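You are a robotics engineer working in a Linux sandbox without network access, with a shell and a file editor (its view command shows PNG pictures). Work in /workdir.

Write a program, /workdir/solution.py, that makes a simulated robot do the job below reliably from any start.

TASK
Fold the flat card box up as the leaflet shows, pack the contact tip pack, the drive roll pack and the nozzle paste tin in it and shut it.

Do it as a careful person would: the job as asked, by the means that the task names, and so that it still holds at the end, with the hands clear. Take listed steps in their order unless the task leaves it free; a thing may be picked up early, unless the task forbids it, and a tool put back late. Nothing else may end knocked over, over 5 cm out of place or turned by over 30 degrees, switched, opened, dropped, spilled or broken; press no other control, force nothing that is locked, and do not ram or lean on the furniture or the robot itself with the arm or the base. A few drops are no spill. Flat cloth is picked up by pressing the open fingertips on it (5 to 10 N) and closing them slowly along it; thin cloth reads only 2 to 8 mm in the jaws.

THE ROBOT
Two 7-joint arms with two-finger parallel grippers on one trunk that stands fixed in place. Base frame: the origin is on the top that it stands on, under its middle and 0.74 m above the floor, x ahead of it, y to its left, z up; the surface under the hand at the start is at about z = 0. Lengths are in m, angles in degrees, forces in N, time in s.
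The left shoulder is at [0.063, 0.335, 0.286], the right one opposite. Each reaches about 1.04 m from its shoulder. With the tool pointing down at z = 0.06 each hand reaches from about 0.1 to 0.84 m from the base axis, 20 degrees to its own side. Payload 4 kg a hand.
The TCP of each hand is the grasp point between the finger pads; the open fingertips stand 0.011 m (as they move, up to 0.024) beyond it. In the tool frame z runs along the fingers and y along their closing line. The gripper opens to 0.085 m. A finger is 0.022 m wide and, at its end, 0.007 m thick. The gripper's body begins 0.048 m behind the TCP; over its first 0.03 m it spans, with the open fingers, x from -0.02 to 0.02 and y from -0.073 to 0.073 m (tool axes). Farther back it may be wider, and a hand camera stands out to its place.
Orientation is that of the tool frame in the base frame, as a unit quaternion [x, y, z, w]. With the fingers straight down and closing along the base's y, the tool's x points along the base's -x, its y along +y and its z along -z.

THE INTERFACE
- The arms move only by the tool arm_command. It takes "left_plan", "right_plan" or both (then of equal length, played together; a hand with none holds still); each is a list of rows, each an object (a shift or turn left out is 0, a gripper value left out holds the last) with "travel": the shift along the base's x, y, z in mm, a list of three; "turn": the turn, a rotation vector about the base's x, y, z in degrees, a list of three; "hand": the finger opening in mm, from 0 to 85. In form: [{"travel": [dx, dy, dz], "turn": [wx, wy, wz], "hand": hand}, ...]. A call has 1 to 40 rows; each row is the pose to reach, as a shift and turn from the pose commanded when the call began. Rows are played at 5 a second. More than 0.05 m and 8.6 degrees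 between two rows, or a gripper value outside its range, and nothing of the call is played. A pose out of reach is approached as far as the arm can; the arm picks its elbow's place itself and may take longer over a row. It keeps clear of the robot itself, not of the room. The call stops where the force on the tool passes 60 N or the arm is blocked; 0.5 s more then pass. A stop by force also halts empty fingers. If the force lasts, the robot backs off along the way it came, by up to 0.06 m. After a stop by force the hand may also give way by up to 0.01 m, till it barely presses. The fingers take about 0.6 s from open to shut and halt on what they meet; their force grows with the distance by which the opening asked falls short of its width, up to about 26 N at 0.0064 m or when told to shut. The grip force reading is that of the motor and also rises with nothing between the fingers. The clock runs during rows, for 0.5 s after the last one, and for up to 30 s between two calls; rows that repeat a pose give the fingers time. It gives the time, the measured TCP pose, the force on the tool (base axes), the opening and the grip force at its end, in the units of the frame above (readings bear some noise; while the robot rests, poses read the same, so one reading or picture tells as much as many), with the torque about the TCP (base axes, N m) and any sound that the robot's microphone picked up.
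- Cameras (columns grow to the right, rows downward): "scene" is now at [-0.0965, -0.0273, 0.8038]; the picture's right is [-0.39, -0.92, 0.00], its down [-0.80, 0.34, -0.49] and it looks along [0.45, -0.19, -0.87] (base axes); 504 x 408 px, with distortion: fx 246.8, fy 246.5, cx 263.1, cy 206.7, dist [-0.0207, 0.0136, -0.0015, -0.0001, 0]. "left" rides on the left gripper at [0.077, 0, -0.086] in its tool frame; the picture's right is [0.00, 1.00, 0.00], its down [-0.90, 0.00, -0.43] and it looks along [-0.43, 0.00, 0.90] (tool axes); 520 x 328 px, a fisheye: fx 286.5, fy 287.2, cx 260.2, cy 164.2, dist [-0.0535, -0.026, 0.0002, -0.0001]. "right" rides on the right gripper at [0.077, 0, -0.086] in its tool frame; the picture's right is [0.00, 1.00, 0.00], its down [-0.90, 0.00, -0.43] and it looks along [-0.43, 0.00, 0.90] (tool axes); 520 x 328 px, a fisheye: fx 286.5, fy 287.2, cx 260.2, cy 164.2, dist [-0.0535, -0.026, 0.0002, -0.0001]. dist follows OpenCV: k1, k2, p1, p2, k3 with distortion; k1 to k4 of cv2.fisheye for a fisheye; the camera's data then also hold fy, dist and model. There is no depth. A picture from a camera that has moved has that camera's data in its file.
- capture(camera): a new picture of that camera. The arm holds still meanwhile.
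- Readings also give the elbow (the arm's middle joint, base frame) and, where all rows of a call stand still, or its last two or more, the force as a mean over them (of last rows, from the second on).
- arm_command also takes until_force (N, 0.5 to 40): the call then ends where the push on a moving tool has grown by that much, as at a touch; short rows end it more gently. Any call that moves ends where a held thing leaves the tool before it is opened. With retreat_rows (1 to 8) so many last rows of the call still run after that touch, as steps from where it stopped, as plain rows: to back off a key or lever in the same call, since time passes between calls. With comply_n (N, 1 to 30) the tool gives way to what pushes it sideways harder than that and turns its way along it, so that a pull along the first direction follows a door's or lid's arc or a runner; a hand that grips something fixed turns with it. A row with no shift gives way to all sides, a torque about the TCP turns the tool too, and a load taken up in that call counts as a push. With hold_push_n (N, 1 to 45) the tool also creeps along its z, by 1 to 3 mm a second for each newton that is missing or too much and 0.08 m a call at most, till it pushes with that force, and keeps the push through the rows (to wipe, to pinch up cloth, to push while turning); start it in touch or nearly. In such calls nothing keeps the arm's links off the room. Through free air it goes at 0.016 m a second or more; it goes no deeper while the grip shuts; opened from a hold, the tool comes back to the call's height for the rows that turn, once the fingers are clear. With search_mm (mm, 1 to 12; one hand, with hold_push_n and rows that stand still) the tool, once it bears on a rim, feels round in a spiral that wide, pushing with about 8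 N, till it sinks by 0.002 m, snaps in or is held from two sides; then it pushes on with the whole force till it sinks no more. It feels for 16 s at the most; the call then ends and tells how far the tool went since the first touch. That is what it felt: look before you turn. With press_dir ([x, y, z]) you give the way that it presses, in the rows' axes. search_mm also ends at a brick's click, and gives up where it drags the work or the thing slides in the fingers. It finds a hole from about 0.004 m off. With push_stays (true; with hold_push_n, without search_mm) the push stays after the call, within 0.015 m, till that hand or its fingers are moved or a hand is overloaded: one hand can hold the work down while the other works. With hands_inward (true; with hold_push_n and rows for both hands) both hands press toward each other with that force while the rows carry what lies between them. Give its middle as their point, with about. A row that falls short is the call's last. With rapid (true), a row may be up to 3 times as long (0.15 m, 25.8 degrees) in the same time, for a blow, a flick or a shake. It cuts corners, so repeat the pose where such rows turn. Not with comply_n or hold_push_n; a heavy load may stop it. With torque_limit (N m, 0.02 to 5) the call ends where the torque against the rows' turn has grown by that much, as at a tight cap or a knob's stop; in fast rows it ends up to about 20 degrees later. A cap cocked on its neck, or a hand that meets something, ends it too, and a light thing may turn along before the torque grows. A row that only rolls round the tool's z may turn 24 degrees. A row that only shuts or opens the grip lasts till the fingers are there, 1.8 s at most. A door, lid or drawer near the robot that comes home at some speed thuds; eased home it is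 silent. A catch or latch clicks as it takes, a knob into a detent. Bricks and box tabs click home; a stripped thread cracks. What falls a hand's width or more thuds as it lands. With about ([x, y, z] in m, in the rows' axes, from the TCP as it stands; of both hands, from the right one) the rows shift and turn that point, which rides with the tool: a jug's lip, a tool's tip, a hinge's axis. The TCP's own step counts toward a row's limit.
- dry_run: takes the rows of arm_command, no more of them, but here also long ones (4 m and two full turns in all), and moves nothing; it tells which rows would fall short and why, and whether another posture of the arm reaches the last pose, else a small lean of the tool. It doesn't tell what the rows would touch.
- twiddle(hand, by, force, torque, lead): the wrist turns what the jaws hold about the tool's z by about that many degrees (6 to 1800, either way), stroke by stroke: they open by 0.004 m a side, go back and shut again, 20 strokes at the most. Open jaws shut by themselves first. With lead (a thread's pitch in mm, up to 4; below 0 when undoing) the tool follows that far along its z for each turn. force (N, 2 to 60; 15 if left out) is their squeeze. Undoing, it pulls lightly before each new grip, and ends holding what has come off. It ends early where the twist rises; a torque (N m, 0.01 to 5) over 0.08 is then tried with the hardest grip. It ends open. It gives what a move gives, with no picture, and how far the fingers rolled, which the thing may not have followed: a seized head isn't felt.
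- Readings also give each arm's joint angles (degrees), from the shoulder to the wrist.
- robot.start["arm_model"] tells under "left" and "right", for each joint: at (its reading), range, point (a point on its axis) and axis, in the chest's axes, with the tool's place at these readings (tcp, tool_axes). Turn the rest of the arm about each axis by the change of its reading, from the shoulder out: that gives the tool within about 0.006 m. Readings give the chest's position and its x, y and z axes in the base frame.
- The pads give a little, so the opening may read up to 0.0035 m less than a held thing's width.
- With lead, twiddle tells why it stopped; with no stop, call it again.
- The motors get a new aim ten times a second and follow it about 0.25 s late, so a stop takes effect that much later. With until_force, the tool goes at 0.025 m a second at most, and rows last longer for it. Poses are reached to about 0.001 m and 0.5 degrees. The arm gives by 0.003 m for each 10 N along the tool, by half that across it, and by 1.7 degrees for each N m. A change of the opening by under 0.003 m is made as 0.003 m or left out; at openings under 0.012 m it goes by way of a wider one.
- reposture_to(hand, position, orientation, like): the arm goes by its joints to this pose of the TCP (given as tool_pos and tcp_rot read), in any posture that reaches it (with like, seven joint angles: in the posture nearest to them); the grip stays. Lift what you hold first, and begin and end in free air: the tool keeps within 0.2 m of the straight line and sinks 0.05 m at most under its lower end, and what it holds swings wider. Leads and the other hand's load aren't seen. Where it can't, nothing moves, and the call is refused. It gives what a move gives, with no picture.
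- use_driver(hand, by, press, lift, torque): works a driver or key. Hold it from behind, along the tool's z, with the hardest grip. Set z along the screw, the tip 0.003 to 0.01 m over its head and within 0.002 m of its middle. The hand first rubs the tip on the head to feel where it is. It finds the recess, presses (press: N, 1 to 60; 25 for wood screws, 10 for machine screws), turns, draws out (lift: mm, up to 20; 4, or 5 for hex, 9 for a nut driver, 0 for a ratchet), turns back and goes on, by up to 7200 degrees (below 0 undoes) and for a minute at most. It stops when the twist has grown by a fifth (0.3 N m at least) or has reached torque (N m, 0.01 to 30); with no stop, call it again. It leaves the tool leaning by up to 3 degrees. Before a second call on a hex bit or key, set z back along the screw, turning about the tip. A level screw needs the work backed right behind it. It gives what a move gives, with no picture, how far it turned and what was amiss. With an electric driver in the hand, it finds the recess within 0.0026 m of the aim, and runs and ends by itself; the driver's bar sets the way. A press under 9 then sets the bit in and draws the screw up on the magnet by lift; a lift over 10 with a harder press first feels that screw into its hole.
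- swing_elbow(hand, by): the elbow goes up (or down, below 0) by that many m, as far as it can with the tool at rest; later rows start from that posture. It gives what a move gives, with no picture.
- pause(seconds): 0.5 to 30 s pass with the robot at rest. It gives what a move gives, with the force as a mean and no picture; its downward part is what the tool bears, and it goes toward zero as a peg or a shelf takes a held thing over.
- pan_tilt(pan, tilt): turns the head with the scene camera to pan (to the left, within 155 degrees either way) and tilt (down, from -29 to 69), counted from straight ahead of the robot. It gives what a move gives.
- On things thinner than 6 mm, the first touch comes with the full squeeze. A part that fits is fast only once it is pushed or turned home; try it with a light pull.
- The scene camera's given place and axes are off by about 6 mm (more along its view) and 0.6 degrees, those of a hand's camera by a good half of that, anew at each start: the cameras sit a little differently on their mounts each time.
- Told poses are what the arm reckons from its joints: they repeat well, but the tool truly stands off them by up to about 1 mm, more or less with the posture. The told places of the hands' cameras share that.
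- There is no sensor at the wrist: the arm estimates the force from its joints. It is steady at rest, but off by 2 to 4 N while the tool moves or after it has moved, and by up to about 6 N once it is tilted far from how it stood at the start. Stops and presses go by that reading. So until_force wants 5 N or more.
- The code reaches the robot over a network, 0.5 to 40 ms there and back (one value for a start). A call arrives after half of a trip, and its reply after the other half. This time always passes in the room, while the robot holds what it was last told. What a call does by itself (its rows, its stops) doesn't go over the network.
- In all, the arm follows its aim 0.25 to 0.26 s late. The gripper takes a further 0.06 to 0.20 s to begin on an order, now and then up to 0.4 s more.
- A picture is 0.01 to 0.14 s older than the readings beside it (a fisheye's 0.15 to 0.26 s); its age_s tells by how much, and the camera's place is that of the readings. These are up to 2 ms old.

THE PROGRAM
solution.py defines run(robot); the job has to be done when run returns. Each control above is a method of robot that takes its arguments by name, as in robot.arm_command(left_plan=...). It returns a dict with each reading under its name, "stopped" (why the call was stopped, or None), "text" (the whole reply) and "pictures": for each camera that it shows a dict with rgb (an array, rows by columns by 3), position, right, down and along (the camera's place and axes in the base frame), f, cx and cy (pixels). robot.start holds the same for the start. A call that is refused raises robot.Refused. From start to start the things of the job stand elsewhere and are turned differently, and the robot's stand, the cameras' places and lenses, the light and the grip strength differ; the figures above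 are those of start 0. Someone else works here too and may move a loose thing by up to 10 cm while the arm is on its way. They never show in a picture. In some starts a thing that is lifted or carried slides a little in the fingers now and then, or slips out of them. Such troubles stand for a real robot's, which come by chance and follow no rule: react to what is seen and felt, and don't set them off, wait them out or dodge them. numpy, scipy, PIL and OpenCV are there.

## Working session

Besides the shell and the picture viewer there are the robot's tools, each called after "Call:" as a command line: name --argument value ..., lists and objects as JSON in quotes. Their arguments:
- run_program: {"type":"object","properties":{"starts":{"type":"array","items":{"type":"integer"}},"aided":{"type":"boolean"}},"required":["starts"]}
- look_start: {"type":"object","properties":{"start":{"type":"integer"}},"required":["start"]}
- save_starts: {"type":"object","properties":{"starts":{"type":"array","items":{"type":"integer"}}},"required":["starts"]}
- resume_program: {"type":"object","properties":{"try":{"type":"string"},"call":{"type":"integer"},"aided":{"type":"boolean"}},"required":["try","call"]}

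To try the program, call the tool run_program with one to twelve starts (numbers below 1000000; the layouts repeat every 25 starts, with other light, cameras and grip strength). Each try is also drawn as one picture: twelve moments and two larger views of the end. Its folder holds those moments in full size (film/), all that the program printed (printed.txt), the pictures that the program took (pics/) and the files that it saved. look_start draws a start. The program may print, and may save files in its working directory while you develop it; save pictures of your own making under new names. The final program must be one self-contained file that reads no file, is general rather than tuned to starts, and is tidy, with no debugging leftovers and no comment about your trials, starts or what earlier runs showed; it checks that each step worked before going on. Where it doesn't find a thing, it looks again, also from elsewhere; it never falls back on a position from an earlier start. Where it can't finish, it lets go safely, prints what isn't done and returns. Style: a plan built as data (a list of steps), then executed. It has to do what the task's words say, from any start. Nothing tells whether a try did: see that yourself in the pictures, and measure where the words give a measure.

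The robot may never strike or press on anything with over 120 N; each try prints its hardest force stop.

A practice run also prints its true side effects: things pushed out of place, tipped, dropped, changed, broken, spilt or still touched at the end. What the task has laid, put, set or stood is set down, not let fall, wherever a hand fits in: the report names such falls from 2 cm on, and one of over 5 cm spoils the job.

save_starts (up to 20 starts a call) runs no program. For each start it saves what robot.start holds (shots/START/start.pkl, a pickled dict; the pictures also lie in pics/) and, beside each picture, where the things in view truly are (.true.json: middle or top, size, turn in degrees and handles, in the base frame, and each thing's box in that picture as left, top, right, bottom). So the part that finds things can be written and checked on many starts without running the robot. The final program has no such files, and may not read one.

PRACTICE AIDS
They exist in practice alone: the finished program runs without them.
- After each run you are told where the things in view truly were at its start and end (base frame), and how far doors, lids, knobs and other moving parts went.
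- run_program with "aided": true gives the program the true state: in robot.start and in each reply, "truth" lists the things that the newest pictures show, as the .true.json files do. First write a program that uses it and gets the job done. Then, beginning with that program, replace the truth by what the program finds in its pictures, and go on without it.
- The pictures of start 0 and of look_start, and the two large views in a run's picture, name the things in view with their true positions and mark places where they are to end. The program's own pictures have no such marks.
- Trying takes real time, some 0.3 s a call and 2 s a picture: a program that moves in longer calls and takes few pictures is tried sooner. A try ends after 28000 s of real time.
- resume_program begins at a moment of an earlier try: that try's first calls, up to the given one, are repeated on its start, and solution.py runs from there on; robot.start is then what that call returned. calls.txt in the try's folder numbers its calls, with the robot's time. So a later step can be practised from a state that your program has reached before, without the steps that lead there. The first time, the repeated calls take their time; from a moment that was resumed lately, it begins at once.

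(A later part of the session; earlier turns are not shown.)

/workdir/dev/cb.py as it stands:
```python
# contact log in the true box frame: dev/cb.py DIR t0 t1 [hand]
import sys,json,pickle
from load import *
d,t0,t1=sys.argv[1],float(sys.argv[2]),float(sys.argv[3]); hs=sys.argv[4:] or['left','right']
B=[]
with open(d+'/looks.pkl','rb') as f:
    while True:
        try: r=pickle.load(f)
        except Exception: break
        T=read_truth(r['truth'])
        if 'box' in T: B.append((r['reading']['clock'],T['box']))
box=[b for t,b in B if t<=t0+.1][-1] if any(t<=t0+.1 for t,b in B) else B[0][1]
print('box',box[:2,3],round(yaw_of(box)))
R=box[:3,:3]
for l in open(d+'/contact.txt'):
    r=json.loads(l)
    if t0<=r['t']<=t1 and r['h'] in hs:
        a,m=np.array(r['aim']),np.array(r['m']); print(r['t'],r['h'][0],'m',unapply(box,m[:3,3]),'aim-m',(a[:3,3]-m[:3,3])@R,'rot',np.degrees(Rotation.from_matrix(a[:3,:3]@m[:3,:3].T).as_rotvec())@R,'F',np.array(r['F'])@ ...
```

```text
truly, at the start (base frame, m): flat card box middle [0.312, -0.304, 0.002], turned 65.0 degrees; contact tip pack middle [0.554, -0.432, 0.009], turned -88.0 degrees; flat card box inside top [0.31, -0.303, 0.003], turned 65.0 degrees; drive roll pack middle [0.451, -0.591, 0.009], turned 137.0 degrees; nozzle paste tin middle [0.393, -0.641, 0.01], turned 107.0 degrees; leaflet middle [0.486, -0.093, 0.133], turned -48.0 degrees; flat card box left front ear middle [0.357, -0.449, 0.002], turned to -0.0 degrees (shut 90.0, open 0.0); flat card box inner wall middle [0.459, -0.372, 0.002], turned to -0.0 degrees (shut 90.0, open 0.0); flat card box wall top middle [0.432, -0.359, 0.002], turned to -0.0 degrees (shut 90.0, open 0.0); flat card box left side middle [0.264, -0.406, 0.002], turned to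 -0.0 degrees (shut 90.0, open 0.0); flat card box right front ear middle [0.452, -0.244, 0.002], turned to -0.0 degrees (shut 90.0, open 0.0); flat card box front wall middle [0.405, -0.347, 0.002], turned to -0.0 degrees (shut 90.0, open 0.0); flat card box right side middle [0.359, -0.201, 0.002], turned to -0.0 degrees (shut 90.0, open 0.0); flat card box right back ear middle [0.266, -0.158, 0.002], turned to 0.0 degrees (shut 90.0, open 0.0)
truly, at the end (base frame, m): flat card box wall top middle [0.374, -0.321, 0.055], turned to 79.6 degrees (shut 90.0, open 0.0); flat card box front wall middle [0.376, -0.323, 0.028], turned to 89.6 degrees (shut 90.0, open 0.0); flat card box left side middle [0.261, -0.318, 0.028], turned to 91.1 degrees (shut 90.0, open 0.0); flat card box inner wall middle [0.371, -0.318, 0.03], turned to 99.5 degrees (shut 90.0, open 0.0); flat card box left lid wing middle [0.262, -0.312, 0.034], turned to 92.6 degrees (shut 90.0, open 0.0); flat card box lid flap middle [0.369, -0.314, 0.031], turned to 87.0 degrees (shut 90.0, open 0.0); leaflet middle [0.486, -0.093, 0.133], turned -48.0 degrees; flat card box lid middle [0.323, -0.258, 0.054], turned to 92.8 degrees (shut 90.0, open 0.0); flat card box right lid wing middle [0.388, -0.209, 0.034], turned to 92.3 degrees (shut 90.0, open 0.0); flat card box back wall middle [0.278, -0.204, 0.028], turned to 87.7 degrees (shut 90.0, open 0.0); flat card box right side middle [0.394, -0.209, 0.028], turned to 89.8 degrees (shut 90.0, open 0.0)
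truly, parts that move: flat card box left front ear turns from 90 (shut) to 0 (open) degrees: -0 at the start, -72.3 to 172.1 on the way, 89.6 at the end; flat card box inner wall turns from 90 (shut) to 0 (open) degrees: -0 at the start, -0 to 111.8 on the way, 99.5 at the end; flat card box wall top turns from 90 (shut) to 0 (open) degrees: -0 at the start, -0 to 93.9 on the way, 79.6 at the end; flat card box left side turns from 90 (shut) to 0 (open) degrees: -0 at the start, -0 to 159.1 on the way, 91.1 at the end; flat card box right front ear turns from 90 (shut) to 0 (open) degrees: -0 at the start, -75 to 172.1 on the way, 89.6 at the end; flat card box front wall turns from 90 (shut) to 0 (open) degrees: -0 at the start, -0.1 to 90.6 on the way, 89.6 at the end; flat card box right side turns from 90 (shut) to 0 (open) degrees: -0 at the start, -0 to 159.9 on the way, 89.8 at the end; flat card box right back ear turns from 90 (shut) to 0 (open) degrees: 0 at the start, -75 to 172.1 on the way, 90.3 at the end

start 105: the program ran to its end; ended at 1090 s after 739 calls; force stops 0; side effects: none; picture: runs/079_start105/film.png
truly, at the start (base frame, m): flat card box middle [0.274, -0.418, 0.002], turned 53.0 degrees; contact tip pack middle [0.557, -0.499, 0.009], turned -125.0 degrees; flat card box inside top [0.273, -0.417, 0.003], turned 53.0 degrees; drive roll pack middle [0.468, -0.67, 0.009], turned 155.0 degrees; nozzle paste tin middle [0.389, -0.617, 0.01], turned 118.0 degrees; leaflet middle [0.468, -0.148, 0.133], turned -54.0 degrees; flat card box inner wall middle [0.404, -0.516, 0.002], turned to -0.0 degrees (shut 90.0, open 0.0); flat card box wall top middle [0.38, -0.498, 0.002], turned to -0.0 degrees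 (shut 90.0, open 0.0); flat card box left front ear middle [0.287, -0.57, 0.002], turned to -0.0 degrees (shut 90.0, open 0.0); flat card box front wall middle [0.357, -0.48, 0.002], turned to -0.0 degrees (shut 90.0, open 0.0); flat card box right front ear middle [0.424, -0.39, 0.002], turned to -0.0 degrees (shut 90.0, open 0.0); flat card box left side middle [0.206, -0.508, 0.002], turned to -0.0 degrees (shut 90.0, open 0.0); flat card box right back ear middle [0.261, -0.266, 0.002], turned to 0.0 degrees (shut 90.0, open 0.0); flat card box right lid wing middle [0.174, -0.212, 0.002], turned to 0.0 degrees (shut 90.0, open 0.0); flat card box right side middle [0.343, -0.328, 0.002], turned to -0.0 degrees (shut 90.0, open 0.0); flat card box left back ear middle [0.124, -0.445, 0.002], turned to 0.0 degrees (shut 90.0, open 0.0)
truly, at the end (base frame, m): flat card box middle [0.334, -0.379, 0.002], turned 143.0 degrees; flat card box back wall middle [0.287, -0.441, 0.028], turned to 87.7 degrees (shut 90.0, open 0.0); leaflet middle [0.468, -0.148, 0.133], turned -54.0 degrees; flat card box left lid wing middle [0.396, -0.431, 0.034], turned to 93.4 degrees (shut 90.0, open 0.0); flat card box left side middle [0.403, -0.432, 0.028], turned to 89.7 degrees (shut 90.0, open 0.0); flat card box lid middle [0.33, -0.385, 0.054], turned to 92.3 degrees (shut 90.0, open 0.0); flat card box right side middle [0.266, -0.327, 0.028], turned to 91.3 degrees (shut 90.0, open 0.0); flat card box wall top middle [0.379, -0.321, 0.055], turned to 79.3 degrees (shut 90.0, open 0.0); flat card box lid flap middle [0.374, -0.327, 0.032], turned to 87.4 degrees (shut 90.0, open 0.0)
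truly, parts that move: flat card box inner wall turns from 90 (shut) to 0 (open) degrees: -0 at the start, -0 to 114 on the way, 99.8 at the end; flat card box wall top turns from 90 (shut) to 0 (open) degrees: -0 at the start, -0 to 94.9 on the way, 79.3 at the end; flat card box left front ear turns from 90 (shut) to 0 (open) degrees: -0 at the start, -73.7 to 172.1 on the way, 89.6 at the end; flat card box front wall turns from 90 (shut) to 0 (open) degrees: -0 at the start, -0.1 to 91.1 on the way, 89.6 at the end; flat card box right front ear turns from 90 (shut) to 0 (open) degrees: -0 at the start, -74.8 to 172.1 on the way, 89.6 at the end; flat card box left side turns from 90 (shut) to 0 (open) degrees: -0 at the start, -0 to 159.5 on the way, 89.7 at the end; flat card box right back ear turns from 90 (shut) to 0 (open) degrees: 0 at the start, -74.8 to 172.1 on the way, 92 at the end; flat card box right lid wing turns from 90 (shut) to 0 (open) degrees: 0 at the start, 0 to 157.9 on the way, 92.4 at the end

start 108: the program ran to its end; ended at 919 s after 625 calls; force stops 0; side effects: none; picture: runs/079_start108/film.png
truly, at the start (base frame, m): flat card box middle [0.286, -0.347, 0.002], turned 68.0 degrees; contact tip pack middle [0.452, -0.555, 0.009], turned 114.0 degrees; flat card box inside top [0.284, -0.347, 0.003], turned 68.0 degrees; drive roll pack middle [0.419, -0.672, 0.009], turned -45.0 degrees; nozzle paste tin middle [0.558, -0.474, 0.01], turned -59.0 degrees; leaflet middle [0.501, -0.138, 0.133], turned -47.0 degrees; flat card box right side middle [0.329, -0.243, 0.002], turned to -0.0 degrees (shut 90.0, open 0.0); flat card box right back ear middle [0.234, -0.204, 0.002], turned to 0.0 degrees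 (shut 90.0, open 0.0); flat card box left front ear middle [0.337, -0.491, 0.002], turned to -0.0 degrees (shut 90.0, open 0.0); flat card box right front ear middle [0.424, -0.282, 0.002], turned to -0.0 degrees (shut 90.0, open 0.0); flat card box right lid wing middle [0.136, -0.174, 0.002], turned to 0.0 degrees (shut 90.0, open 0.0); flat card box inner wall middle [0.436, -0.409, 0.002], turned to -0.0 degrees (shut 90.0, open 0.0); flat card box wall top middle [0.409, -0.398, 0.002], turned to -0.0 degrees (shut 90.0, open 0.0); flat card box front wall middle [0.381, -0.387, 0.002], turned to -0.0 degrees (shut 90.0, open 0.0); flat card box left side middle [0.242, -0.452, 0.002], turned to -0.0 degrees (shut 90.0, open 0.0); flat card box back wall middle [0.19, -0.308, 0.002], turned to -0.0 degrees (shut 90.0, open 0.0)
truly, at the end (base frame, m): flat card box middle [0.26, -0.207, 0.002], turned -138.0 degrees; flat card box wall top middle [0.211, -0.153, 0.055], turned to 81.2 degrees (shut 90.0, open 0.0); flat card box lid middle [0.265, -0.212, 0.056], turned to 91.1 degrees (shut 90.0, open 0.0); flat card box back wall middle [0.312, -0.265, 0.028], turned to 87.6 degrees (shut 90.0, open 0.0); flat card box right lid wing middle [0.202, -0.264, 0.036], turned to 92.6 degrees (shut 90.0, open 0.0); flat card box right side middle [0.196, -0.265, 0.028], turned to 91.0 degrees (shut 90.0, open 0.0); flat card box lid flap middle [0.216, -0.159, 0.036], turned to 88.5 degrees (shut 90.0, open 0.0); flat card box front wall middle [0.209, -0.15, 0.028], turned to 89.5 degrees (shut 90.0, open 0.0); flat card box inner wall middle [0.213, -0.155, 0.029], turned to 98.0 degrees (shut 90.0, open 0.0); flat card box left side middle [0.324, -0.149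, 0.028], turned to 89.9 degrees (shut 90.0, open 0.0); leaflet middle [0.501, -0.138, 0.133], turned -47.0 degrees
truly, parts that move: flat card box right side turns from 90 (shut) to 0 (open) degrees: -0 at the start, -0 to 158.8 on the way, 91 at the end; flat card box right back ear turns from 90 (shut) to 0 (open) degrees: 0 at the start, -71.1 to 172 on the way, 90.7 at the end; flat card box left front ear turns from 90 (shut) to 0 (open) degrees: -0 at the start, -73.7 to 172 on the way, 89.6 at the end; flat card box right front ear turns from 90 (shut) to 0 (open) degrees: -0 at the start, -71.2 to 172 on the way, 89.6 at the end; flat card box right lid wing turns from 90 (shut) to 0 (open) degrees: 0 at the start, 0 to 158.1 on the way, 92.6 at the end; flat card box inner wall turns from 90 (shut) to 0 (open) degrees: -0 at the start, -0 to 109.5 on the way, 98 at the end; flat card box wall top turns from 90 (shut) to 0 (open) degrees: -0 at the start, -0 to 98.4 on the way, 81.2 at the end; flat card box front wall turns from 90 (shut) to 0 (open) degrees: -0 at the start, -0.1 to 90.6 on the way, 89.5 at the end

start 109: the program ran to its end; ended at 1203 s after 817 calls; force stops 0; side effects: none; picture: runs/079_start109/film.png
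truly, at the start (base frame, m): flat card box middle [0.184, -0.057, 0.002], turned -174.0 degrees; contact tip pack middle [0.215, 0.224, 0.009], turned -176.0 degrees; flat card box inside top [0.184, -0.059, 0.003], turned -174.0 degrees; drive roll pack middle [0.036, 0.155, 0.009], turned 165.0 degrees; nozzle paste tin middle [0.269, 0.147, 0.01], turned -27.0 degrees; flat card box left side middle [0.297, -0.045, 0.002], turned to -0.0 degrees (shut 90.0, open 0.0); flat card box left back ear middle [0.308, -0.147, 0.002], turned to 0.0 degrees (shut 90.0, open 0.0); flat card box left front ear middle [0.285, 0.057, 0.002], turned to -0.0 degrees (shut 90.0, open 0.0); flat card box left lid wing middle [0.308, -0.249, 0.002], turned to 0.0 degrees (shut 90.0, open 0.0); flat card box back wall middle [0.195, -0.16, 0.002], turned to -0.0 degrees (shut 90.0, open 0.0); flat card box front wall middle [0.173, 0.045, 0.002], turned to -0.0 degrees (shut 90.0, open 0.0); flat card box wall top middle [0.17, 0.075, 0.002], turned to -0.0 degrees (shut 90.0, open 0.0); flat card box inner wall middle [0.167, 0.104, 0.002], turned to -0.0 degrees (shut 90.0, open 0.0); flat card box lid middle [0.206, -0.257, 0.002], turned to 0.0 degrees (shut 90.0, open 0.0)
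truly, at the end (base frame, m): flat card box wall top middle [0.219, -0.261, 0.055], turned to 81.6 degrees (shut 90.0, open 0.0); flat card box front wall middle [0.219, -0.264, 0.028], turned to 89.5 degrees (shut 90.0, open 0.0); flat card box back wall middle [0.225, -0.11, 0.028], turned to 87.7 degrees (shut 90.0, open 0.0); flat card box inner wall middle [0.22, -0.257, 0.029], turned to 97.5 degrees (shut 90.0, open 0.0); flat card box lid flap middle [0.22, -0.252, 0.032], turned to 87.4 degrees (shut 90.0, open 0.0); flat card box right lid wing middle [0.303, -0.187, 0.034], turned to 92.7 degrees (shut 90.0, open 0.0); flat card box right side middle [0.309, -0.191, 0.028], turned to 90.4 degrees (shut 90.0, open 0.0); flat card box lid middle [0.223, -0.18, 0.054], turned to 92.4 degrees (shut 90.0, open 0.0); flat card box left lid wing middle [0.142, -0.18, 0.034], turned to 93.2 degrees (shut 90.0, open 0.0); flat card box left side middle [0.136, -0.184, 0.028], turned to 89.9 degrees (shut 90.0, open 0.0)
truly, parts that move: flat card box left side turns from 90 (shut) to 0 (open) degrees: -0 at the start, -0 to 159.4 on the way, 89.9 at the end; flat card box left back ear turns from 90 (shut) to 0 (open) degrees: 0 at the start, -73.3 to 172.1 on the way, 90.4 at the end; flat card box left front ear turns from 90 (shut) to 0 (open) degrees: -0 at the start, -73.4 to 172.1 on the way, 89.6 at the end; flat card box left lid wing turns from 90 (shut) to 0 (open) degrees: 0 at the start, 0 to 158.5 on the way, 93.2 at the end; flat card box back wall turns from 90 (shut) to 0 (open) degrees: -0 at the start, -0.3 to 90.5 on the way, 87.7 at the end; flat card box front wall turns from 90 (shut) to 0 (open) degrees: -0 at the start, -0 to 90.5 on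 the way, 89.5 at the end; flat card box wall top turns from 90 (shut) to 0 (open) degrees: -0 at the start, -0.1 to 97.3 on the way, 81.6 at the end; flat card box inner wall turns from 90 (shut) to 0 (open) degrees: -0 at the start, -0 to 110.5 on the way, 97.5 at the end
Setback: the box is not where it was

start 111: the program ran to its end; ended at 1016 s after 691 calls; force stops 0; side effects: none; picture: runs/079_start111/film.png
truly, at the start (base frame, m): flat card box middle [0.273, -0.413, 0.002], turned 19.0 degrees; contact tip pack middle [0.491, -0.542, 0.009], turned -123.0 degrees; flat card box inside top [0.272, -0.411, 0.003], turned 19.0 degrees; drive roll pack middle [0.427, -0.637, 0.009], turned -52.0 degrees; nozzle paste tin middle [0.578, -0.592, 0.01], turned -117.0 degrees; flat card box inner wall middle [0.325, -0.567, 0.002], turned to -0.0 degrees (shut 90.0, open 0.0); flat card box right front ear middle [0.413, -0.474, 0.002], turned to -0.0 degrees (shut 90.0, open 0.0); flat card box wall top middle [0.316, -0.539, 0.002], turned to -0.0 degrees (shut 90.0, open 0.0); leaflet middle [0.52, -0.192, 0.133], turned -45.0 degrees; flat card box front wall middle [0.306, -0.511, 0.002], turned to -0.0 degrees (shut 90.0, open 0.0); flat card box right lid wing middle [0.304, -0.186, 0.002], turned to 0.0 degrees (shut 90.0, open 0.0); flat card box lid flap middle [0.178, -0.134, 0.002], turned to 0.0 degrees (shut 90.0, open 0.0); flat card box right side middle [0.38, -0.377, 0.002], turned to -0.0 degrees (shut 90.0, open 0.0); flat card box left front ear middle [0.199, -0.546, 0.002], turned to -0.0 degrees (shut 90.0, open 0.0); flat card box right back ear middle [0.347, -0.28, 0.002], turned to 0.0 degrees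 (shut 90.0, open 0.0); flat card box lid middle [0.208, -0.222, 0.002], turned to 0.0 degrees (shut 90.0, open 0.0)
truly, at the end (base frame, m): flat card box middle [0.317, -0.359, 0.002], turned -126.0 degrees; leaflet middle [0.52, -0.192, 0.133], turned -45.0 degrees; flat card box right side middle [0.266, -0.429, 0.028], turned to 89.9 degrees (shut 90.0, open 0.0)
truly, parts that move: flat card box inner wall turns from 90 (shut) to 0 (open) degrees: -0 at the start, -0 to 110.4 on the way, 97.9 at the end; flat card box right front ear turns from 90 (shut) to 0 (open) degrees: -0 at the start, -72.8 to 172.1 on the way, 89.6 at the end; flat card box wall top turns from 90 (shut) to 0 (open) degrees: -0 at the start, -0 to 96.8 on the way, 81.3 at the end; flat card box front wall turns from 90 (shut) to 0 (open) degrees: -0 at the start, -0.1 to 91.1 on the way, 89.5 at the end; flat card box right lid wing turns from 90 (shut) to 0 (open) degrees: 0 at the start, 0 to 157.2 on the way, 91.9 at the end; flat card box lid flap turns from 90 (shut) to 0 (open) degrees: 0 at the start, -21 to 119.8 on the way, 88.8 at the end; flat card box right side turns from 90 (shut) to 0 (open) degrees: -0 at the start, -0 to 159.3 on the way, 89.9 at the end; flat card box left front ear turns from 90 (shut) to 0 (open) degrees: -0 at the start, -76.4 to 172.1 on the way, 89.6 at the end

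start 112: the program ran to its end; ended at 957 s after 662 calls; force stops 0; side effects: none; picture: runs/079_start112/film.png
truly, at the start (base frame, m): flat card box middle [0.281, -0.35, 0.002], turned 39.0 degrees; contact tip pack middle [0.43, -0.714, 0.009], turned -146.0 degrees; flat card box inside top [0.28, -0.348, 0.003], turned 39.0 degrees; drive roll pack middle [0.393, -0.583, 0.009], turned -179.0 degrees; nozzle paste tin middle [0.612, -0.625, 0.01], turned -98.0 degrees; leaflet middle [0.491, -0.062, 0.133], turned -47.0 degrees; flat card box front wall middle [0.346, -0.43, 0.002], turned to -0.0 degrees (shut 90.0, open 0.0); flat card box wall top middle [0.365, -0.453, 0.002], turned to -0.0 degrees (shut 90.0, open 0.0); flat card box inner wall middle [0.384, -0.476, 0.002], turned to -0.0 degrees (shut 90.0, open 0.0); flat card box right front ear middle [0.434, -0.358, 0.002], turned to -0.0 degrees (shut 90.0, open 0.0); flat card box right side middle [0.369, -0.278, 0.002], turned to -0.0 degrees (shut 90.0, open 0.0); flat card box left front ear middle [0.258, -0.5, 0.002], turned to -0.0 degrees (shut 90.0, open 0.0); flat card box left side middle [0.193, -0.421, 0.002], turned to -0.0 degrees (shut 90.0, open 0.0); flat card box back wall middle [0.216, -0.269, 0.002], turned to -0.0 degrees (shut 90.0, open 0.0); flat card box right back ear middle [0.305, -0.199, 0.002], turned to 0.0 degrees (shut 90.0, open 0.0); flat card box right lid wing middle [0.232, -0.126, 0.002], turned to 0.0 degrees (shut 90.0, open 0.0)
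truly, at the end (base frame, m): flat card box wall top middle [0.388, -0.312, 0.055], turned to 82.7 degrees (shut 90.0, open 0.0); flat card box front wall middle [0.39, -0.314, 0.028], turned to 89.5 degrees (shut 90.0, open 0.0); flat card box left lid wing middle [0.279, -0.339, 0.034], turned to 92.7 degrees (shut 90.0, open 0.0); flat card box lid flap middle [0.381, -0.308, 0.032], turned to 87.2 degrees (shut 90.0, open 0.0); flat card box inner wall middle [0.384, -0.31, 0.029], turned to 96.5 degrees (shut 90.0, open 0.0); flat card box left side middle [0.279, -0.345, 0.028], turned to 90.6 degrees (shut 90.0, open 0.0); flat card box lid middle [0.32, -0.269, 0.054], turned to 92.6 degrees (shut 90.0, open 0.0); flat card box right lid wing middle [0.366, -0.202, 0.034], turned to 93.7 degrees (shut 90.0, open 0.0); flat card box back wall middle [0.26, -0.231, 0.028], turned to 87.7 degrees (shut 90.0, open 0.0); flat card box right side middle [0.372, -0.199, 0.028], turned to 89.8 degrees (shut 90.0, open 0.0); leaflet middle [0.491, -0.062, 0.133], turned -47.0 degrees
truly, parts that move: flat card box front wall turns from 90 (shut) to 0 (open) degrees: -0 at the start, -0.1 to 90.5 on the way, 89.5 at the end; flat card box wall top turns from 90 (shut) to 0 (open) degrees: -0 at the start, -0 to 97.3 on the way, 82.7 at the end; flat card box inner wall turns from 90 (shut) to 0 (open) degrees: -0 at the start, -0 to 105 on the way, 96.5 at the end; flat card box right front ear turns from 90 (shut) to 0 (open) degrees: -0 at the start, -69.8 to 172 on the way, 89.6 at the end; flat card box right side turns from 90 (shut) to 0 (open) degrees: -0 at the start, -0 to 158.3 on the way, 89.8 at the end; flat card box left front ear turns from 90 (shut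) to 0 (open) degrees: -0 at the start, -73.4 to 172 on the way, 89.6 at the end; flat card box left side turns from 90 (shut) to 0 (open) degrees: -0 at the start, -0 to 159.4 on the way, 90.6 at the end; flat card box back wall turns from 90 (shut) to 0 (open) degrees: -0 at the start, -0.2 to 90.5 on the way, 87.7 at the end

start 115: the program ran to its end; ended at 1025 s after 668 calls; force stops 0; side effects: none; picture: runs/079_start115/film.png
truly, at the start (base frame, m): flat card box middle [0.293, -0.336, 0.002], turned 67.0 degrees; contact tip pack middle [0.39, -0.644, 0.009], turned -110.0 degrees; flat card box inside top [0.292, -0.335, 0.003], turned 67.0 degrees; drive roll pack middle [0.484, -0.592, 0.009], turned 177.0 degrees; nozzle paste tin middle [0.279, -0.549, 0.01], turned 110.0 degrees; leaflet middle [0.516, -0.125, 0.133], turned -53.0 degrees; flat card box left front ear middle [0.344, -0.48, 0.002], turned to -0.0 degrees (shut 90.0, open 0.0); flat card box inner wall middle [0.443, -0.399, 0.002], turned to -0.0 degrees (shut 90.0, open 0.0); flat card box wall top middle [0.416, -0.388, 0.002], turned to -0.0 degrees (shut 90.0, open 0.0); flat card box left side middle [0.249, -0.44, 0.002], turned to -0.0 degrees (shut 90.0, open 0.0); flat card box right front ear middle [0.431, -0.272, 0.002], turned to -0.0 degrees (shut 90.0, open 0.0); flat card box front wall middle [0.388, -0.376, 0.002], turned to -0.0 degrees (shut 90.0, open 0.0); flat card box right side middle [0.337, -0.232, 0.002], turned to -0.0 degrees (shut 90.0, open 0.0); flat card box right back ear middle [0.243, -0.192, 0.002], turned to 0.0 degrees (shut 90.0, open 0.0); flat card box left back ear middle [0.155, -0.4, 0.002], turned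 to 0.0 degrees (shut 90.0, open 0.0)
truly, at the end (base frame, m): leaflet middle [0.516, -0.125, 0.133], turned -53.0 degrees; flat card box wall top middle [0.376, -0.37, 0.055], turned to 81.1 degrees (shut 90.0, open 0.0); flat card box left side middle [0.263, -0.368, 0.028], turned to 91.1 degrees (shut 90.0, open 0.0); flat card box left lid wing middle [0.263, -0.362, 0.033], turned to 92.1 degrees (shut 90.0, open 0.0); flat card box front wall middle [0.378, -0.373, 0.028], turned to 89.5 degrees (shut 90.0, open 0.0); flat card box inner wall middle [0.373, -0.367, 0.029], turned to 98.0 degrees (shut 90.0, open 0.0); flat card box right lid wing middle [0.388, -0.258, 0.033], turned to 92.9 degrees (shut 90.0, open 0.0); flat card box lid middle [0.324, -0.308, 0.053], turned to 93.5 degrees (shut 90.0, open 0.0); flat card box right side middle [0.395, -0.258, 0.028], turned to 90.5 degrees (shut 90.0, open 0.0)
truly, parts that move: flat card box left front ear turns from 90 (shut) to 0 (open) degrees: -0 at the start, -71.8 to 172 on the way, 89.6 at the end; flat card box inner wall turns from 90 (shut) to 0 (open) degrees: -0 at the start, -0 to 110.1 on the way, 98 at the end; flat card box wall top turns from 90 (shut) to 0 (open) degrees: -0 at the start, -0 to 97 on the way, 81.1 at the end; flat card box left side turns from 90 (shut) to 0 (open) degrees: -0 at the start, -0 to 158.9 on the way, 91.1 at the end; flat card box right front ear turns from 90 (shut) to 0 (open) degrees: -0 at the start, -69.8 to 172 on the way, 89.6 at the end; flat card box front wall turns from 90 (shut) to 0 (open) degrees: -0 at the start, -0.1 to 90.6 on the way, 89.5 at the end; flat card box right side turns from 90 (shut) to 0 (open) degrees: -0 at the start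, -0 to 158.3 on the way, 90.5 at the end; flat card box right back ear turns from 90 (shut) to 0 (open) degrees: 0 at the start, -69.7 to 172 on the way, 90.6 at the end

start 116: the program ran to its end; ended at 1203 s after 682 calls; force stops 0; side effects: none; picture: runs/079_start116/film.png
truly, at the start (base frame, m): flat card box middle [0.12, -0.17, 0.002], turned -163.0 degrees; contact tip pack middle [0.213, 0.136, 0.009], turned -141.0 degrees; flat card box inside top [0.121, -0.172, 0.003], turned -163.0 degrees; drive roll pack middle [0.135, 0.139, 0.009], turned -85.0 degrees; nozzle paste tin middle [0.174, 0.324, 0.01], turned -31.0 degrees; flat card box left side middle [0.229, -0.138, 0.002], turned to -0.0 degrees (shut 90.0, open 0.0); flat card box left front ear middle [0.199, -0.04, 0.002], turned to -0.0 degrees (shut 90.0, open 0.0); flat card box left back ear middle [0.258, -0.236, 0.002], turned to 0.0 degrees (shut 90.0, open 0.0); flat card box left lid wing middle [0.277, -0.337, 0.002], turned to 0.0 degrees (shut 90.0, open 0.0); flat card box front wall middle [0.09, -0.071, 0.002], turned to -0.0 degrees (shut 90.0, open 0.0); flat card box back wall middle [0.15, -0.269, 0.002], turned to -0.0 degrees (shut 90.0, open 0.0); flat card box wall top middle [0.082, -0.043, 0.002], turned to -0.0 degrees (shut 90.0, open 0.0)
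truly, at the end (base frame, m): flat card box middle [0.247, -0.037, 0.002], turned 178.0 degrees; contact tip pack middle [0.213, 0.136, 0.009], turned -141.0 degrees; flat card box inside top [0.247, -0.039, 0.003], turned 178.0 degrees; drive roll pack middle [0.135, 0.139, 0.009], turned -85.0 degrees; nozzle paste tin middle [0.174, 0.324, 0.01], turned -31.0 degrees; flat card box lid flap middle [0.236, -0.305, 0.07], turned to 68.7 degrees (shut 90.0, open 0.0); flat card box left lid wing middle [0.341, -0.242, 0.029], turned to 0.0 degrees (shut 90.0, open 0.0); flat card box lid middle [0.239, -0.235, 0.028], turned to 10.4 degrees (shut 90.0, open 0.0); flat card box right lid wing middle [0.158, -0.229, 0.048], turned to 92.9 degrees (shut 90.0, open 0.0); flat card box left back ear middle [0.301, -0.112, 0.028], turned to 91.4 degrees (shut 90.0, open 0.0); flat card box back wall middle [0.243, -0.14, 0.004], turned to 6.3 degrees (shut 90.0, open 0.0); flat card box right back ear middle [0.187, -0.107, 0.028], turned to 91.6 degrees (shut 90.0, open 0.0); flat card box inner wall middle [0.25, 0.045, 0.054], turned to 64.7 degrees (shut 90.0, open 0.0); flat card box left side middle [0.333, -0.04, 0.028], turned to 90.7 degrees (shut 90.0, open 0.0); flat card box left front ear middle [0.307, 0.034, 0.028], turned to 89.2 degrees (shut 90.0, open 0.0); flat card box right side middle [0.161, -0.033, 0.028], turned to 91.0 degrees (shut 90.0, open 0.0)
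truly, parts that move: flat card box left side turns from 90 (shut) to 0 (open) degrees: -0 at the start, -0 to 159.7 on the way, 90.7 at the end; flat card box left front ear turns from 90 (shut) to 0 (open) degrees: -0 at the start, -74.1 to 172 on the way, 89.2 at the end; flat card box left back ear turns from 90 (shut) to 0 (open) degrees: 0 at the start, -74.1 to 172 on the way, 91.4 at the end; flat card box left lid wing turns from 90 (shut) to 0 (open) degrees: 0 at the start, 0 to 0 on the way, 0 at the end; flat card box front wall turns from 90 (shut) to 0 (open) degrees: -0 at the start, -0.2 to 90.5 on the way, 51.6 at the end; flat card box back wall turns from 90 (shut) to 0 (open) degrees: -0 at the start, -0.3 to 90.5 on the way, 6.3 at the end; flat card box wall top turns from 90 (shut) to 0 (open) degrees: -0 at the start, -0 to 98.5 on the way, 53.3 at the end; flat card box lid flap turns from 90 (shut) to 0 (open) degrees: 0 at the start, -20.8 to 119.5 on the way, 68.7 at the end
Once more: roll the front wall over the ears and lock it
Once more: roll the front wall over the ears and lock it
Setback: the box is not where it was
Setback: the box does not look as it should
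Setback: the box does not look as it should
Setback: the box does not look as it should
Setback: the box does not look as it should
Setback: the box does not look as it should
Setback: the box does not look as it should
Setback: the box does not look as it should
Setback: the box does not look as it should
Not done: fold the lid's left wing

start 118: the program ran to its end; ended at 1079 s after 710 calls; force stops 0; side effects: none; picture: runs/079_start118/film.png
truly, at the start (base frame, m): flat card box middle [0.095, -0.137, 0.002], turned -179.0 degrees; contact tip pack middle [0.225, 0.176, 0.009], turned 38.0 degrees; flat card box inside top [0.095, -0.138, 0.003], turned -179.0 degrees; drive roll pack middle [0.099, 0.143, 0.009], turned 174.0 degrees; nozzle paste tin middle [0.004, 0.205, 0.01], turned -13.0 degrees; flat card box left front ear middle [0.207, -0.033, 0.002], turned to -0.0 degrees (shut 90.0, open 0.0); flat card box left side middle [0.208, -0.136, 0.002], turned to -0.0 degrees (shut 90.0, open 0.0); flat card box inner wall middle [0.093, 0.026, 0.002], turned to -0.0 degrees (shut 90.0, open 0.0); flat card box wall top middle [0.094, -0.004, 0.002], turned to -0.0 degrees (shut 90.0, open 0.0); flat card box front wall middle [0.094, -0.033, 0.002], turned to -0.0 degrees (shut 90.0, open 0.0); flat card box left back ear middle [0.209, -0.238, 0.002], turned to 0.0 degrees (shut 90.0, open 0.0)
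truly, at the end (base frame, m): flat card box middle [0.184, -0.126, 0.002], turned -53.0 degrees; flat card box right lid wing middle [0.236, -0.189, 0.035], turned to 91.8 degrees (shut 90.0, open 0.0); flat card box right side middle [0.236, -0.195, 0.028], turned to 90.0 degrees (shut 90.0, open 0.0); flat card box lid middle [0.19, -0.122, 0.055], turned to 92.1 degrees (shut 90.0, open 0.0); flat card box wall top middle [0.125, -0.17, 0.055], turned to 81.7 degrees (shut 90.0, open 0.0); flat card box lid flap middle [0.132, -0.165, 0.033], turned to 87.6 degrees (shut 90.0, open 0.0); flat card box back wall middle [0.246, -0.079, 0.028], turned to 87.6 degrees (shut 90.0, open 0.0); flat card box inner wall middle [0.128, -0.168, 0.029], turned to 97.5 degrees (shut 90.0, open 0.0); flat card box front wall middle [0.123, -0.172, 0.028], turned to 89.5 degrees (shut 90.0, open 0.0); flat card box left lid wing middle [0.138, -0.059, 0.035], turned to 93.4 degrees (shut 90.0, open 0.0); flat card box left side middle [0.132, -0.057, 0.028], turned to 90.3 degrees (shut 90.0, open 0.0)
truly, parts that move: flat card box left front ear turns from 90 (shut) to 0 (open) degrees: -0 at the start, -73.6 to 172 on the way, 89.6 at the end; flat card box left side turns from 90 (shut) to 0 (open) degrees: -0 at the start, -0 to 159.5 on the way, 90.3 at the end; flat card box inner wall turns from 90 (shut) to 0 (open) degrees: -0 at the start, -0 to 102.3 on the way, 97.5 at the end; flat card box wall top turns from 90 (shut) to 0 (open) degrees: -0 at the start, -0 to 98 on the way, 81.7 at the end; flat card box front wall turns from 90 (shut) to 0 (open) degrees: -0 at the start, -0.1 to 90.5 on the way, 89.5 at the end; flat card box left back ear turns from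 90 (shut) to 0 (open) degrees: 0 at the start, -73.5 to 172 on the way, 91.1 at the end; flat card box left lid wing turns from 90 (shut) to 0 (open) degrees: 0 at the start, 0 to 159.7 on the way, 93.4 at the end; flat card box back wall turns from 90 (shut) to 0 (open) degrees: -0 at the start, -0.1 to 90.5 on the way, 87.6 at the end
```

```bash
cd /workdir; grep -A40 "choice pack the contact" runs/079_start103/log.txt | cut -c1-200 | head -40; echo; grep -A70 "choice roll the front" runs/079_start116/log.txt | cut -c1-220 | head -64; grep -A14 "choice pack" /tmp/mock/1.txt | head -24; grep -B8 -A6 Setback runs/079_start109/log.txt | cut -c1-200
```

```text
choice pack the contact tip pack 0.72 right [ 215.  -546.6    7.5] [-0.3 -0.2 -0.9]
  items 51 con 2.1/2
Setback: the contact tip pack is not where it was
Once more: pack the contact tip pack
choice pack the contact tip pack 0.72 right [ 247.1 -539.7    7.5] [-0.4  0.1 -0.9]
  items 52 con 0.9/-0
   ! 932.8 stopped in row 3 (right hand): the held thing left the tool; the commanded pose is now the measured one
Setback: the arm stopped in row 3 (right hand): the held thing left the tool; the commanded pose is now the measured one
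  items 53 con 784.9/15
Once more: pack the contact tip pack
Setback: the hands cannot get into place to pack the contact tip pack
Once more: pack the contact tip pack
Setback: the hands cannot get into place to pack the contact tip pack
Once more: pack the contact tip pack
Setback: the hands cannot get into place to pack the contact tip pack
Once more: pack the contact tip pack
Setback: the hands cannot get into place to pack the contact tip pack
Once more: pack the contact tip pack
Setback: the hands cannot get into place to pack the contact tip pack
Once more: pack the contact tip pack
Setback: the hands cannot get into place to pack the contact tip pack
Once more: pack the contact tip pack
Setback: the hands cannot get into place to pack the contact tip pack
Not done: pack the contact tip pack
Not done: pack the drive roll pack
Not done: pack the nozzle paste tin
Not done: shut the lid and tuck it in

choice roll the front wall over the ears and lock it 0.52 left [   0. -202.    3.] [ 0.4  0.  -0.9] hold [ 0.  45.   7.5] [-0.  -0.6 -0.8]
  look 25 t421 1x1 m0.97 sd1.0 err [-0.2 -0.8] 0.2
   tip up 0 off -2.7 table -0.3 top force 10.5
  look 26 t441 1x1 m0.97 sd1.2 err [-0.4 -0.5] 0.3 front 3(-0) c102 top 0(28)! c78 inner 30(4)! c66
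  peek ironed Lside=91 Rside=91 front=89 inner=7 top=97 [ 2.9 -1.  18.3] [ 1.8 -0.9 36.3]
  peek squeezed Lside=91 Rside=91 front=89 inner=65 top=96 [ 2.3 -6.2  2.4] [ 1.9 -1.  36.5]
   lock 7 20.3 [ 1.8 -6.1 14.6] 
   lock 4 20.0 [ 1.7 -3.6 26.6] 
   lock 7 19.5 [ 2.2 -4.2 17.6] 
  look 27 t494 1x1 m0.97 sd1.5 err [-0.6  0.9] 0.0 front 51(51) c137 top 38(56)! c66 inner 61(41)! c70
Once more: roll the front wall over the ears and lock it
choice roll the front wall over the ears and lock it 0.52 left [ -15. -202.    3.] [ 0.4  0.  -0.9] hold [ 0.  45.   7.5] [-0.  -0.6 -0.8]
  look 28 t512 1x1 m0.96 sd1.0 err [-1.2  0.1] 0.2 top 38(56)! inner 61(41)!
  peek ironed Lside=91 Rside=91 front=64 inner=47 top=70 [ 1.4 -3.  22.2] [ 2.1 -1.  37.8]
  peek squeezed Lside=91 Rside=91 front=64 inner=52 top=46 [-2.3  4.8  9.3] [ 4.   0.3 38. ]
   lock 7 56.3 [-4.5  5.4 12.5] 
   lock 4 57.6 [-3.4  5.1 11.3] 
   lock 7 56.8 [-4.1  3.5  8.7] 
   ! 551.3 stopped in row 5 (left hand): the held thing left the tool; the commanded pose is now the measured one
  look 29 t556 1x1 m0.93 sd1.0 err [-0.3  0.9] 0.2 front 51(51) c81 top 27(45)! c35 inner 51(33)! c31
Once more: roll the front wall over the ears and lock it
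slide left 0.83 [ 44. 132.] -18 pinch
  look 30 t572 1x1 m0.98 sd1.2 err [0.3 0.1] 0.1 top 28(45)! inner 51(33)!
  look 31 t582 1x1 m0.96 sd1.5 err [ 0.5 -0.9] 0.4 top 28(45)! inner 51(33)!
choice roll the front wall over the ears and lock it 0.56 left [   0. -202.    3.] [ 0.  0. -1.] hold [ 0.  45.   7.5] [-0.  -0.6 -0.8]
  look 32 t602 1x1 m0.95 sd1.4 err [ 0.5 -1.1] 0.4 top 28(45)! inner 50(33)!
  peek ironed Lside=91 Rside=91 front=70 inner=45 top=71 [ 0.5 -1.2 25.8] [ 1.5 -1.  33.9]
  peek squeezed Lside=91 Rside=91 front=89 inner=96 top=75 [ 2.  -4.4  2.6] [ 1.3 -1.  34.4]
   lock 7 14.1 [ 0.7 -1.8 15.7] 
   lock 4 12.5 [ 1.3 -3.7 18.5] 
   lock 7 11.2 [-1.3 -3.8 11.3] 
  look 33 t647 1x1 m0.95 sd1.6 err [ 0.5 -0.6] 0.2 front 90(90) c200 top 80(70)! c7 inner 107(107) c14
Done: roll the front wall over the ears and lock it 646.6 cpu 43
choice bend the lid's flap up as a handle 0.84 right [  0. 332.   3.] [ 0.  0. -1.] hold [  0.  185.   10.1] [ 0.   0.6 -0.8]
  look 34 t668 1x1 m0.95 sd1.1 err [ 0.1 -0.2] 0.1 top 82(70)! inner 98(107)!
   tip up 0 off -1.6 table 0.6 top force 9.9
  look 35 t689 1x1 m0.95 sd1.2 err [ 0.  -1.2] 0.1 top 82(70)! inner 98(106)! flap 30(31) c39
   overfold [ 0.7 -3.2 -1.2] [0.3 0.5 0.6]
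  look 36 t710 1x1 m0.94 sd1.2 err [-0.6 -1.3] -0.1 top 82(70)! inner 98(104) flap 57(58) c20
Done: bend the lid's flap up as a handle 710.5 cpu 46
slide left 0.92 [  -0. -286.] 0 pinch
  look 37 t731 1x1 m0.92 sd1.1 err [ 0.3 -0.6] 0.1 top 82(70)! inner 98(104)
  look 38 t744 1x1 m0.96 sd1.2 err [ 0.4 -0.8] -0.3 top 82(70)! inner 98(109)!
choice fold the back wall up and lay the lid back 0.74 right [  0. 332.   3.] [ 0.4  0.  -0.9] hold [0.  0.  7.8] [ 0.   0.4 -0.9]
  look 39 t761 1x1 m0.98 sd0.9 err [ 0.5 -0.8] -0.4 top 82(70)! inner 98(109)!
  peek gripped back=0 flap=89 lid=0 [-2.4  2.8 36.6] [0.1 0.3 0.6]
  peek upright Lwing=0 back=90 flap=-21 lid=21 [-2.2  2.8 36.3] [-1.6 -3.4 -5.8]
  look 40 t783 1x1 m0.98 sd1.0 err [-0.2 -0.2] -0.4 top 82(70)! inner 98(108)! back 6(6) c127 lid 9(10) c69 flap 38(35) c23
Done: fold the back wall up and lay the lid back 783.2 cpu 50
choice fold the lid's right wing 0.74 left [141. 200.   3.] [ 0.   0.2 -1. ] hold [-25.  200.    7.8] [ 0.4 -0.  -0.9]
  look 41 t794 1x1 m0.95 sd1.0 err [-0.6 -0.8] -0.3 top 82(70)! inner 98(108)!
   tip up 0 off -2.0 table -0.4 top force 8.2
  look 42 t814 1x1 m0.95 sd1.1 err [-0.8 -0.5] -0.5 top 82(70)! inner 98(107)! Rwing 29(29) c29
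   overfold [-2.3 -0.4  1.1] [-0.1 -0.1 -0.4]
  look 43 t835 1x1 m0.95 sd1.1 err [-0.5 -0.6] -0.5 top 82(70)! inner 98(106)! Rwing 90(93) c15
Done: fold the lid's right wing 834.8 cpu 52
choice fold the lid's flap 0.71 right [ 25. 332.   3.] [ 0.4  0.  -0.9] hold [ 25.  170.    7.8] [-0.4  0.  -0.9]
  look 44 t859 1x1 m0.97 sd1.0 err [-0.5 -0.7] -0.5 top 82(70)! inner 98(106)!
   overfold [ 2.4 -2.8  0.6] [ 0.5 -0.2  0.9]
  look 45 t878 LOST 1x4 m0.79 sd5.3 err [-0.5 -0.7] -0.5 inner 98(65)! flap 65(69) c25?
Setback: the box is not where it was
  look 46 t907 LOST 4x3 m0.67 sd5.3 err [-0.5 -0.7] -0.5 front 90(52)! top 82(53)! inner 98(65)! back 6(6) c46 lid 11(10) c18 flap 65(69) c5? Rwing 91(93) c3
Setback: the box does not look as it should
  look 47 t946 LOST 4x3 m0.70 sd5.3 err [-0.5 -0.7] -0.5 front 90(52)! top 82(53)! inner 98(65)! back 6(6) c46 lid 11(10) c24 flap 65(69) c2? Rwing 91(93) c3
Done: fold the left back ear in 290.1 cpu 22
choice fold the right back ear in 0.5 right [140.5 115.3  16.3] [-0.3 -0.4 -0.9] hold [-50.  -45.    4.5] [-0.1 -0.1 -1. ]
  look 21 t309 1x1 m0.98 sd0.9 err [-0.4 -1.1] 0.1
  look 22 t333 1x1 m0.98 sd0.9 err [-0.2 -0.7] -0.2 Rbear 92(92) c22
Done: fold the right back ear in 333.4 cpu 25
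slide left 0.92 [88. 66.] -45 pinch
  look 23 t347 1x1 m0.98 sd1.1 err [ 0.1 -0.5] -0.1
  look 24 t356 LOST 1x3 m0.80 sd15.4 err [ 0.6 -0.8] -0.2
Setback: the box is not where it was
  look 25 t378 4x1 m0.92 sd2.0 err [ 0.5 -0.2] 0.1
  look 26 t384 1x1 m0.90 sd1.4 err [-0.2  0. ] 0.1
choice fold the right front ear in 0.6 left [ 140.5 -115.3   12. ] [-0.3  0.  -1. ] hold [ 0.  45.   4.5] [ 0.2 -0.  -1. ]
  look 27 t399 1x1 m0.96 sd0.9 err [-0.1 -0.8] -0.1
  look 28 t423 1x1 m0.96 sd1.0 err [ 0.1 -0.9] -0.1 Rfear 94(92) c3
Done: fold the right front ear in 423.3 cpu 33
```

```bash
cd /workdir && export OMP_NUM_THREADS=1 OPENBLAS_NUM_THREADS=1 && grep -E "fear|side" runs/079_start116/log.txt | cut -c1-170 | head -16; python3 dev/cb.py runs/079_start116 441 495 left | cut -c1-150; grep -E " (45[0-9]|46[0-9]|47[0-9])\.[0-9]" runs/079_start116/calls.txt | cut -c1-60 | tr '\n' ';'; for s in 101 102 103 104 105 108 109 111 112 115 118; do echo $s $(grep -E "choice roll" runs/079_start$s/log.txt | cut -c52-120) $(grep -E "ironed|squeezed|   lock" runs/079_start$s/log.txt | sed -E 's/\[.*//; s/Lside=.. Rside=..//; s/peek//'); done
```

```text
choice raise the left side 0.77 right [-153.5  -30.     3. ] [ 0.   0.2 -1. ] hold [ 50.  -30.    5.3] [-0.2  0.  -1. ]
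  look 8 t137 1x1 m0.96 sd1.4 err [-0.2 -1. ] -0.5 Lside 32(30) c23
  look 9 t158 1x1 m0.97 sd1.2 err [ 0.3 -0.4] -0.5 Lside 92(92) c33 Lbear -41(-40) c7 Lfear -40(-40) c16
Done: raise the left side 158.3 cpu 13
choice raise the right side 0.58 left [153.5  30.    3. ] [ 0.  -0.2 -1. ] hold [-25.   30.    7.8] [ 0.4 -0.  -0.9]
  look 13 t208 1x1 m0.97 sd1.3 err [0.3 0.6] -0.6 Rside 30(30) c66
  look 14 t230 1x1 m0.98 sd1.1 err [-0.2  0.1] -0.5 Rside 93(94) c64 Rbear -42(-42) c30 Rfear -42(-42) c27
Done: raise the right side 229.9 cpu 20
  look 16 t265 1x1 m0.98 sd1.1 err [ 0.7 -0.2] 0.2 Lfear 92(92) c19
  look 24 t407 1x1 m0.98 sd1.0 err [ 0.2 -0.3] 0.1 Rfear 94(92) c2
  peek ironed Lside=91 Rside=91 front=89 inner=7 top=97 [ 2.9 -1.  18.3] [ 1.8 -0.9 36.3]
  peek squeezed Lside=91 Rside=91 front=89 inner=65 top=96 [ 2.3 -6.2  2.4] [ 1.9 -1.  36.5]
  peek ironed Lside=91 Rside=91 front=64 inner=47 top=70 [ 1.4 -3.  22.2] [ 2.1 -1.  37.8]
  peek squeezed Lside=91 Rside=91 front=64 inner=52 top=46 [-2.3  4.8  9.3] [ 4.   0.3 38. ]
  peek ironed Lside=91 Rside=91 front=70 inner=45 top=71 [ 0.5 -1.2 25.8] [ 1.5 -1.  33.9]
  peek squeezed Lside=91 Rside=91 front=89 inner=96 top=75 [ 2.  -4.4  2.6] [ 1.3 -1.  34.4]
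box [ 240. -184.] -164
444.0 l m [   0.3 -202.4   80.1] aim-m [ 0.1  0.1 -0.1] rot [-0.1  0.  -0.1] F [-0.   1.  -1.3] w 0.0 
445.3 l m [   0.3 -202.4   80.1] aim-m [ 0.1  0.1 -0.1] rot [-0.1  0.  -0.1] F [-0.   1.  -1.2] w 0.0 
446.0 l m [   0.3 -202.4   80.1] aim-m [ 0.1  0.1 -0.1] rot [-0.1  0.  -0.1] F [-0.   0.9 -1.3] w 0.0 
447.1 l m [   1.4 -202.7   10.5] aim-m [-0.6  0.6 -0. ] rot [0.  0.1 0.2] F [-0.2  1.6 -0.4] w 0.0 
452.0 l m [   0.5 -125.4   71.5] aim-m [-0.1  0.8  0. ] rot [-0.1 -0.1  0.2] F [-0.2 -1.1 -0.6] w 0.0 
455.7 l m [   1.1 -134.1   93.7] aim-m [-0.7  0.1 -0.2] rot [-0.2 -0.3  0.1] F [-0.8  1.3 -1.7] w 0.0 
456.6 l m [   0.8 -168.2   86.6] aim-m [-0.2  0.3 -0.1] rot [ 0.2 -0.   0.3] F [-0.4  2.1 -1.7] w 0.0 
464.8 l m [  0.  -76.7  67.7] aim-m [-0.   0.2 -0.1] rot [ 0.  -0.1 -0.2] F [-0.6 -0.8 -0.4] w 0.0 
467.1 l m [ -0.3 -69.1  58.3] aim-m [  1.3  -5.2 -11.7] rot [-0.8 -0.1  0. ] F [-2.5  1.9 18.1] w 0.0 
470.6 l m [ -0.3 -69.3  58.3] aim-m [  1.3  -5.  -11.7] rot [-0.9 -0.1 -0.1] F [-2.5  1.8 18.3] w 0.0 
477.2 l m [ -0.1 -69.4  25.9] aim-m [ 0.2 -1.8 -1.9] rot [-0.3  0.1  0.1] F [-0.9  1.9  2.9] w 30.4 
478.8 l m [ -0.  -69.6  26.7] aim-m [-0.1 -4.  -1.9] rot [-0.9  0.   0.2] F [-0.5  6.6  2.4] w 20.3 
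481.4 l m [  0.  -69.8  26.7] aim-m [ 0.2 -5.7 -9.5] rot [-1.2  0.   0.2] F [-0.   6.4 14.6] w 20.3 
482.5 l m [  0.1 -69.9  26.8] aim-m [-0.2 -3.7 -2.1] rot [-0.9  0.1  0.3] F [0.4 6.3 0.9] w 20.3 
485.0 l m [  0.  -70.   26.7] aim-m [  0.6  -7.3 -15.2] rot [-1.3 -0.   0.3] F [-0.6  3.9 26.6] w 20.0 
486.1 l m [  0.1 -69.7  25.8] aim-m [-0.2 -3.9 -1.1] rot [-0.9  0.  -0.1] F [-0.6  6.6 -2.1] w 20.3 
488.4 l m [  0.  -70.2  25.9] aim-m [  0.3  -6.1 -11.3] rot [-1.1 -0.2  0.3] F [-1.   4.6 17.6] w 19.5 
489.5 l m [  0.1 -70.3  26.1] aim-m [-0.2 -3.3 -1.3] rot [-0.8 -0.1  0.3] F [-0.8  6.6 -2.2] w 19.5 
491.0 l m [  0.2 -74.7  89.4] aim-m [-0.   1.1 -0.3] rot [-0.3 -0.1 -0.2] F [-1.1  2.  -2.2] w 29.6 
492.9 l m [  0.3 -74.3  88.9] aim-m [-0.2  0.7  0.2] rot [-0.3 -0.1 -0.2] F [-1.2  2.1 -2.5] w 29.6 
493.9 l m [  0.3 -74.3  89. ] aim-m [-0.2  0.7  0.1] rot [-0.3 -0.  -0.1] F [-1.2  2.  -2.5] w 29.6 
289 452.0 s arm_command;290 455.7 s arm_command;291 456.6 s arm_command;292 464.8 s arm_command;293 467.1 s arm_command;294 470.6 s pause;295 470.6 s capture;296 470.7 s capture;297 477.2 s arm_command;298 478.8 s arm_command;299 478.8 s capture;300 478.8 s capture;101 t 0.74 right [ 0. -202. 3.] [-0.4 0. -0.9] hold [ 0. 45. 7. ironed front=90 inner=5 top=97 squeezed front=90 inner=108 top=72 lock 7 9.6
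102 t 0.5 left [ -15. -202. 3.] [-0.4 0. -0.9] hold [ 0. 25. 7.8] ironed front=91 inner=20 top=80 squeezed front=90 inner=112 top=68 lock 7 9.7
103 t 0.72 right [ 0. -202. 3.] [-0.4 0. -0.9] hold [ 0. 25. 7. ironed front=90 inner=6 top=97 squeezed front=90 inner=103 top=71 lock 7 11.2 lock 4 9.5
104 t 0.68 right [ -15. -202. 3.] [-0.4 0. -0.9] hold [ 0. 45. 7. ironed front=90 inner=19 top=84 squeezed front=90 inner=112 top=68 lock 7 9.7 lock 4 9.7
105 t 0.73 right [ 15. -202. 3.] [-0.2 0. -1. ] hold [ 0. 45. 7. ironed front=91 inner=17 top=84 squeezed front=90 inner=114 top=66 lock 7 9.6 lock 4 9.6 lock 7 9.6
108 t 0.44 right [ -15. -202. 3.] [ 0.4 0. -0.9] hold [-25. 45. ironed front=90 inner=4 top=97 squeezed front=90 inner=110 top=71 lock 7 9.6
109 t 0.67 left [ 0. -202. 3.] [ 0. 0. -1.] hold [ 0. 45. 7.5] [ ironed front=90 inner=30 top=96 squeezed front=90 inner=110 top=70 lock 7 9.6
111 t 0.8 left [ 0. -202. 3.] [ 0. 0. -1.] hold [ 0. 45. 7.5] [- ironed front=91 inner=21 top=78 squeezed front=90 inner=110 top=70 lock 7 9.6 lock 4 9.6
112 t 0.63 right [ 0. -202. 3.] [ 0.4 0. -0.9] hold [ 0. 25. 7. ironed front=90 inner=4 top=97 squeezed front=90 inner=105 top=70 lock 7 9.5
115 t 0.74 right [ 0. -202. 3.] [-0.4 0. -0.9] hold [ 0. 25. 7. ironed front=89 inner=22 top=86 squeezed front=90 inner=110 top=70 lock 7 9.6
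118 t 0.63 left [ 0. -202. 3.] [ 0.2 0. -1. ] hold [ 0. 45. 7.5 ironed front=89 inner=28 top=97 squeezed front=89 inner=84 top=82 lock 7 16.1 lock 4 13.1 lock 7 9.7
```

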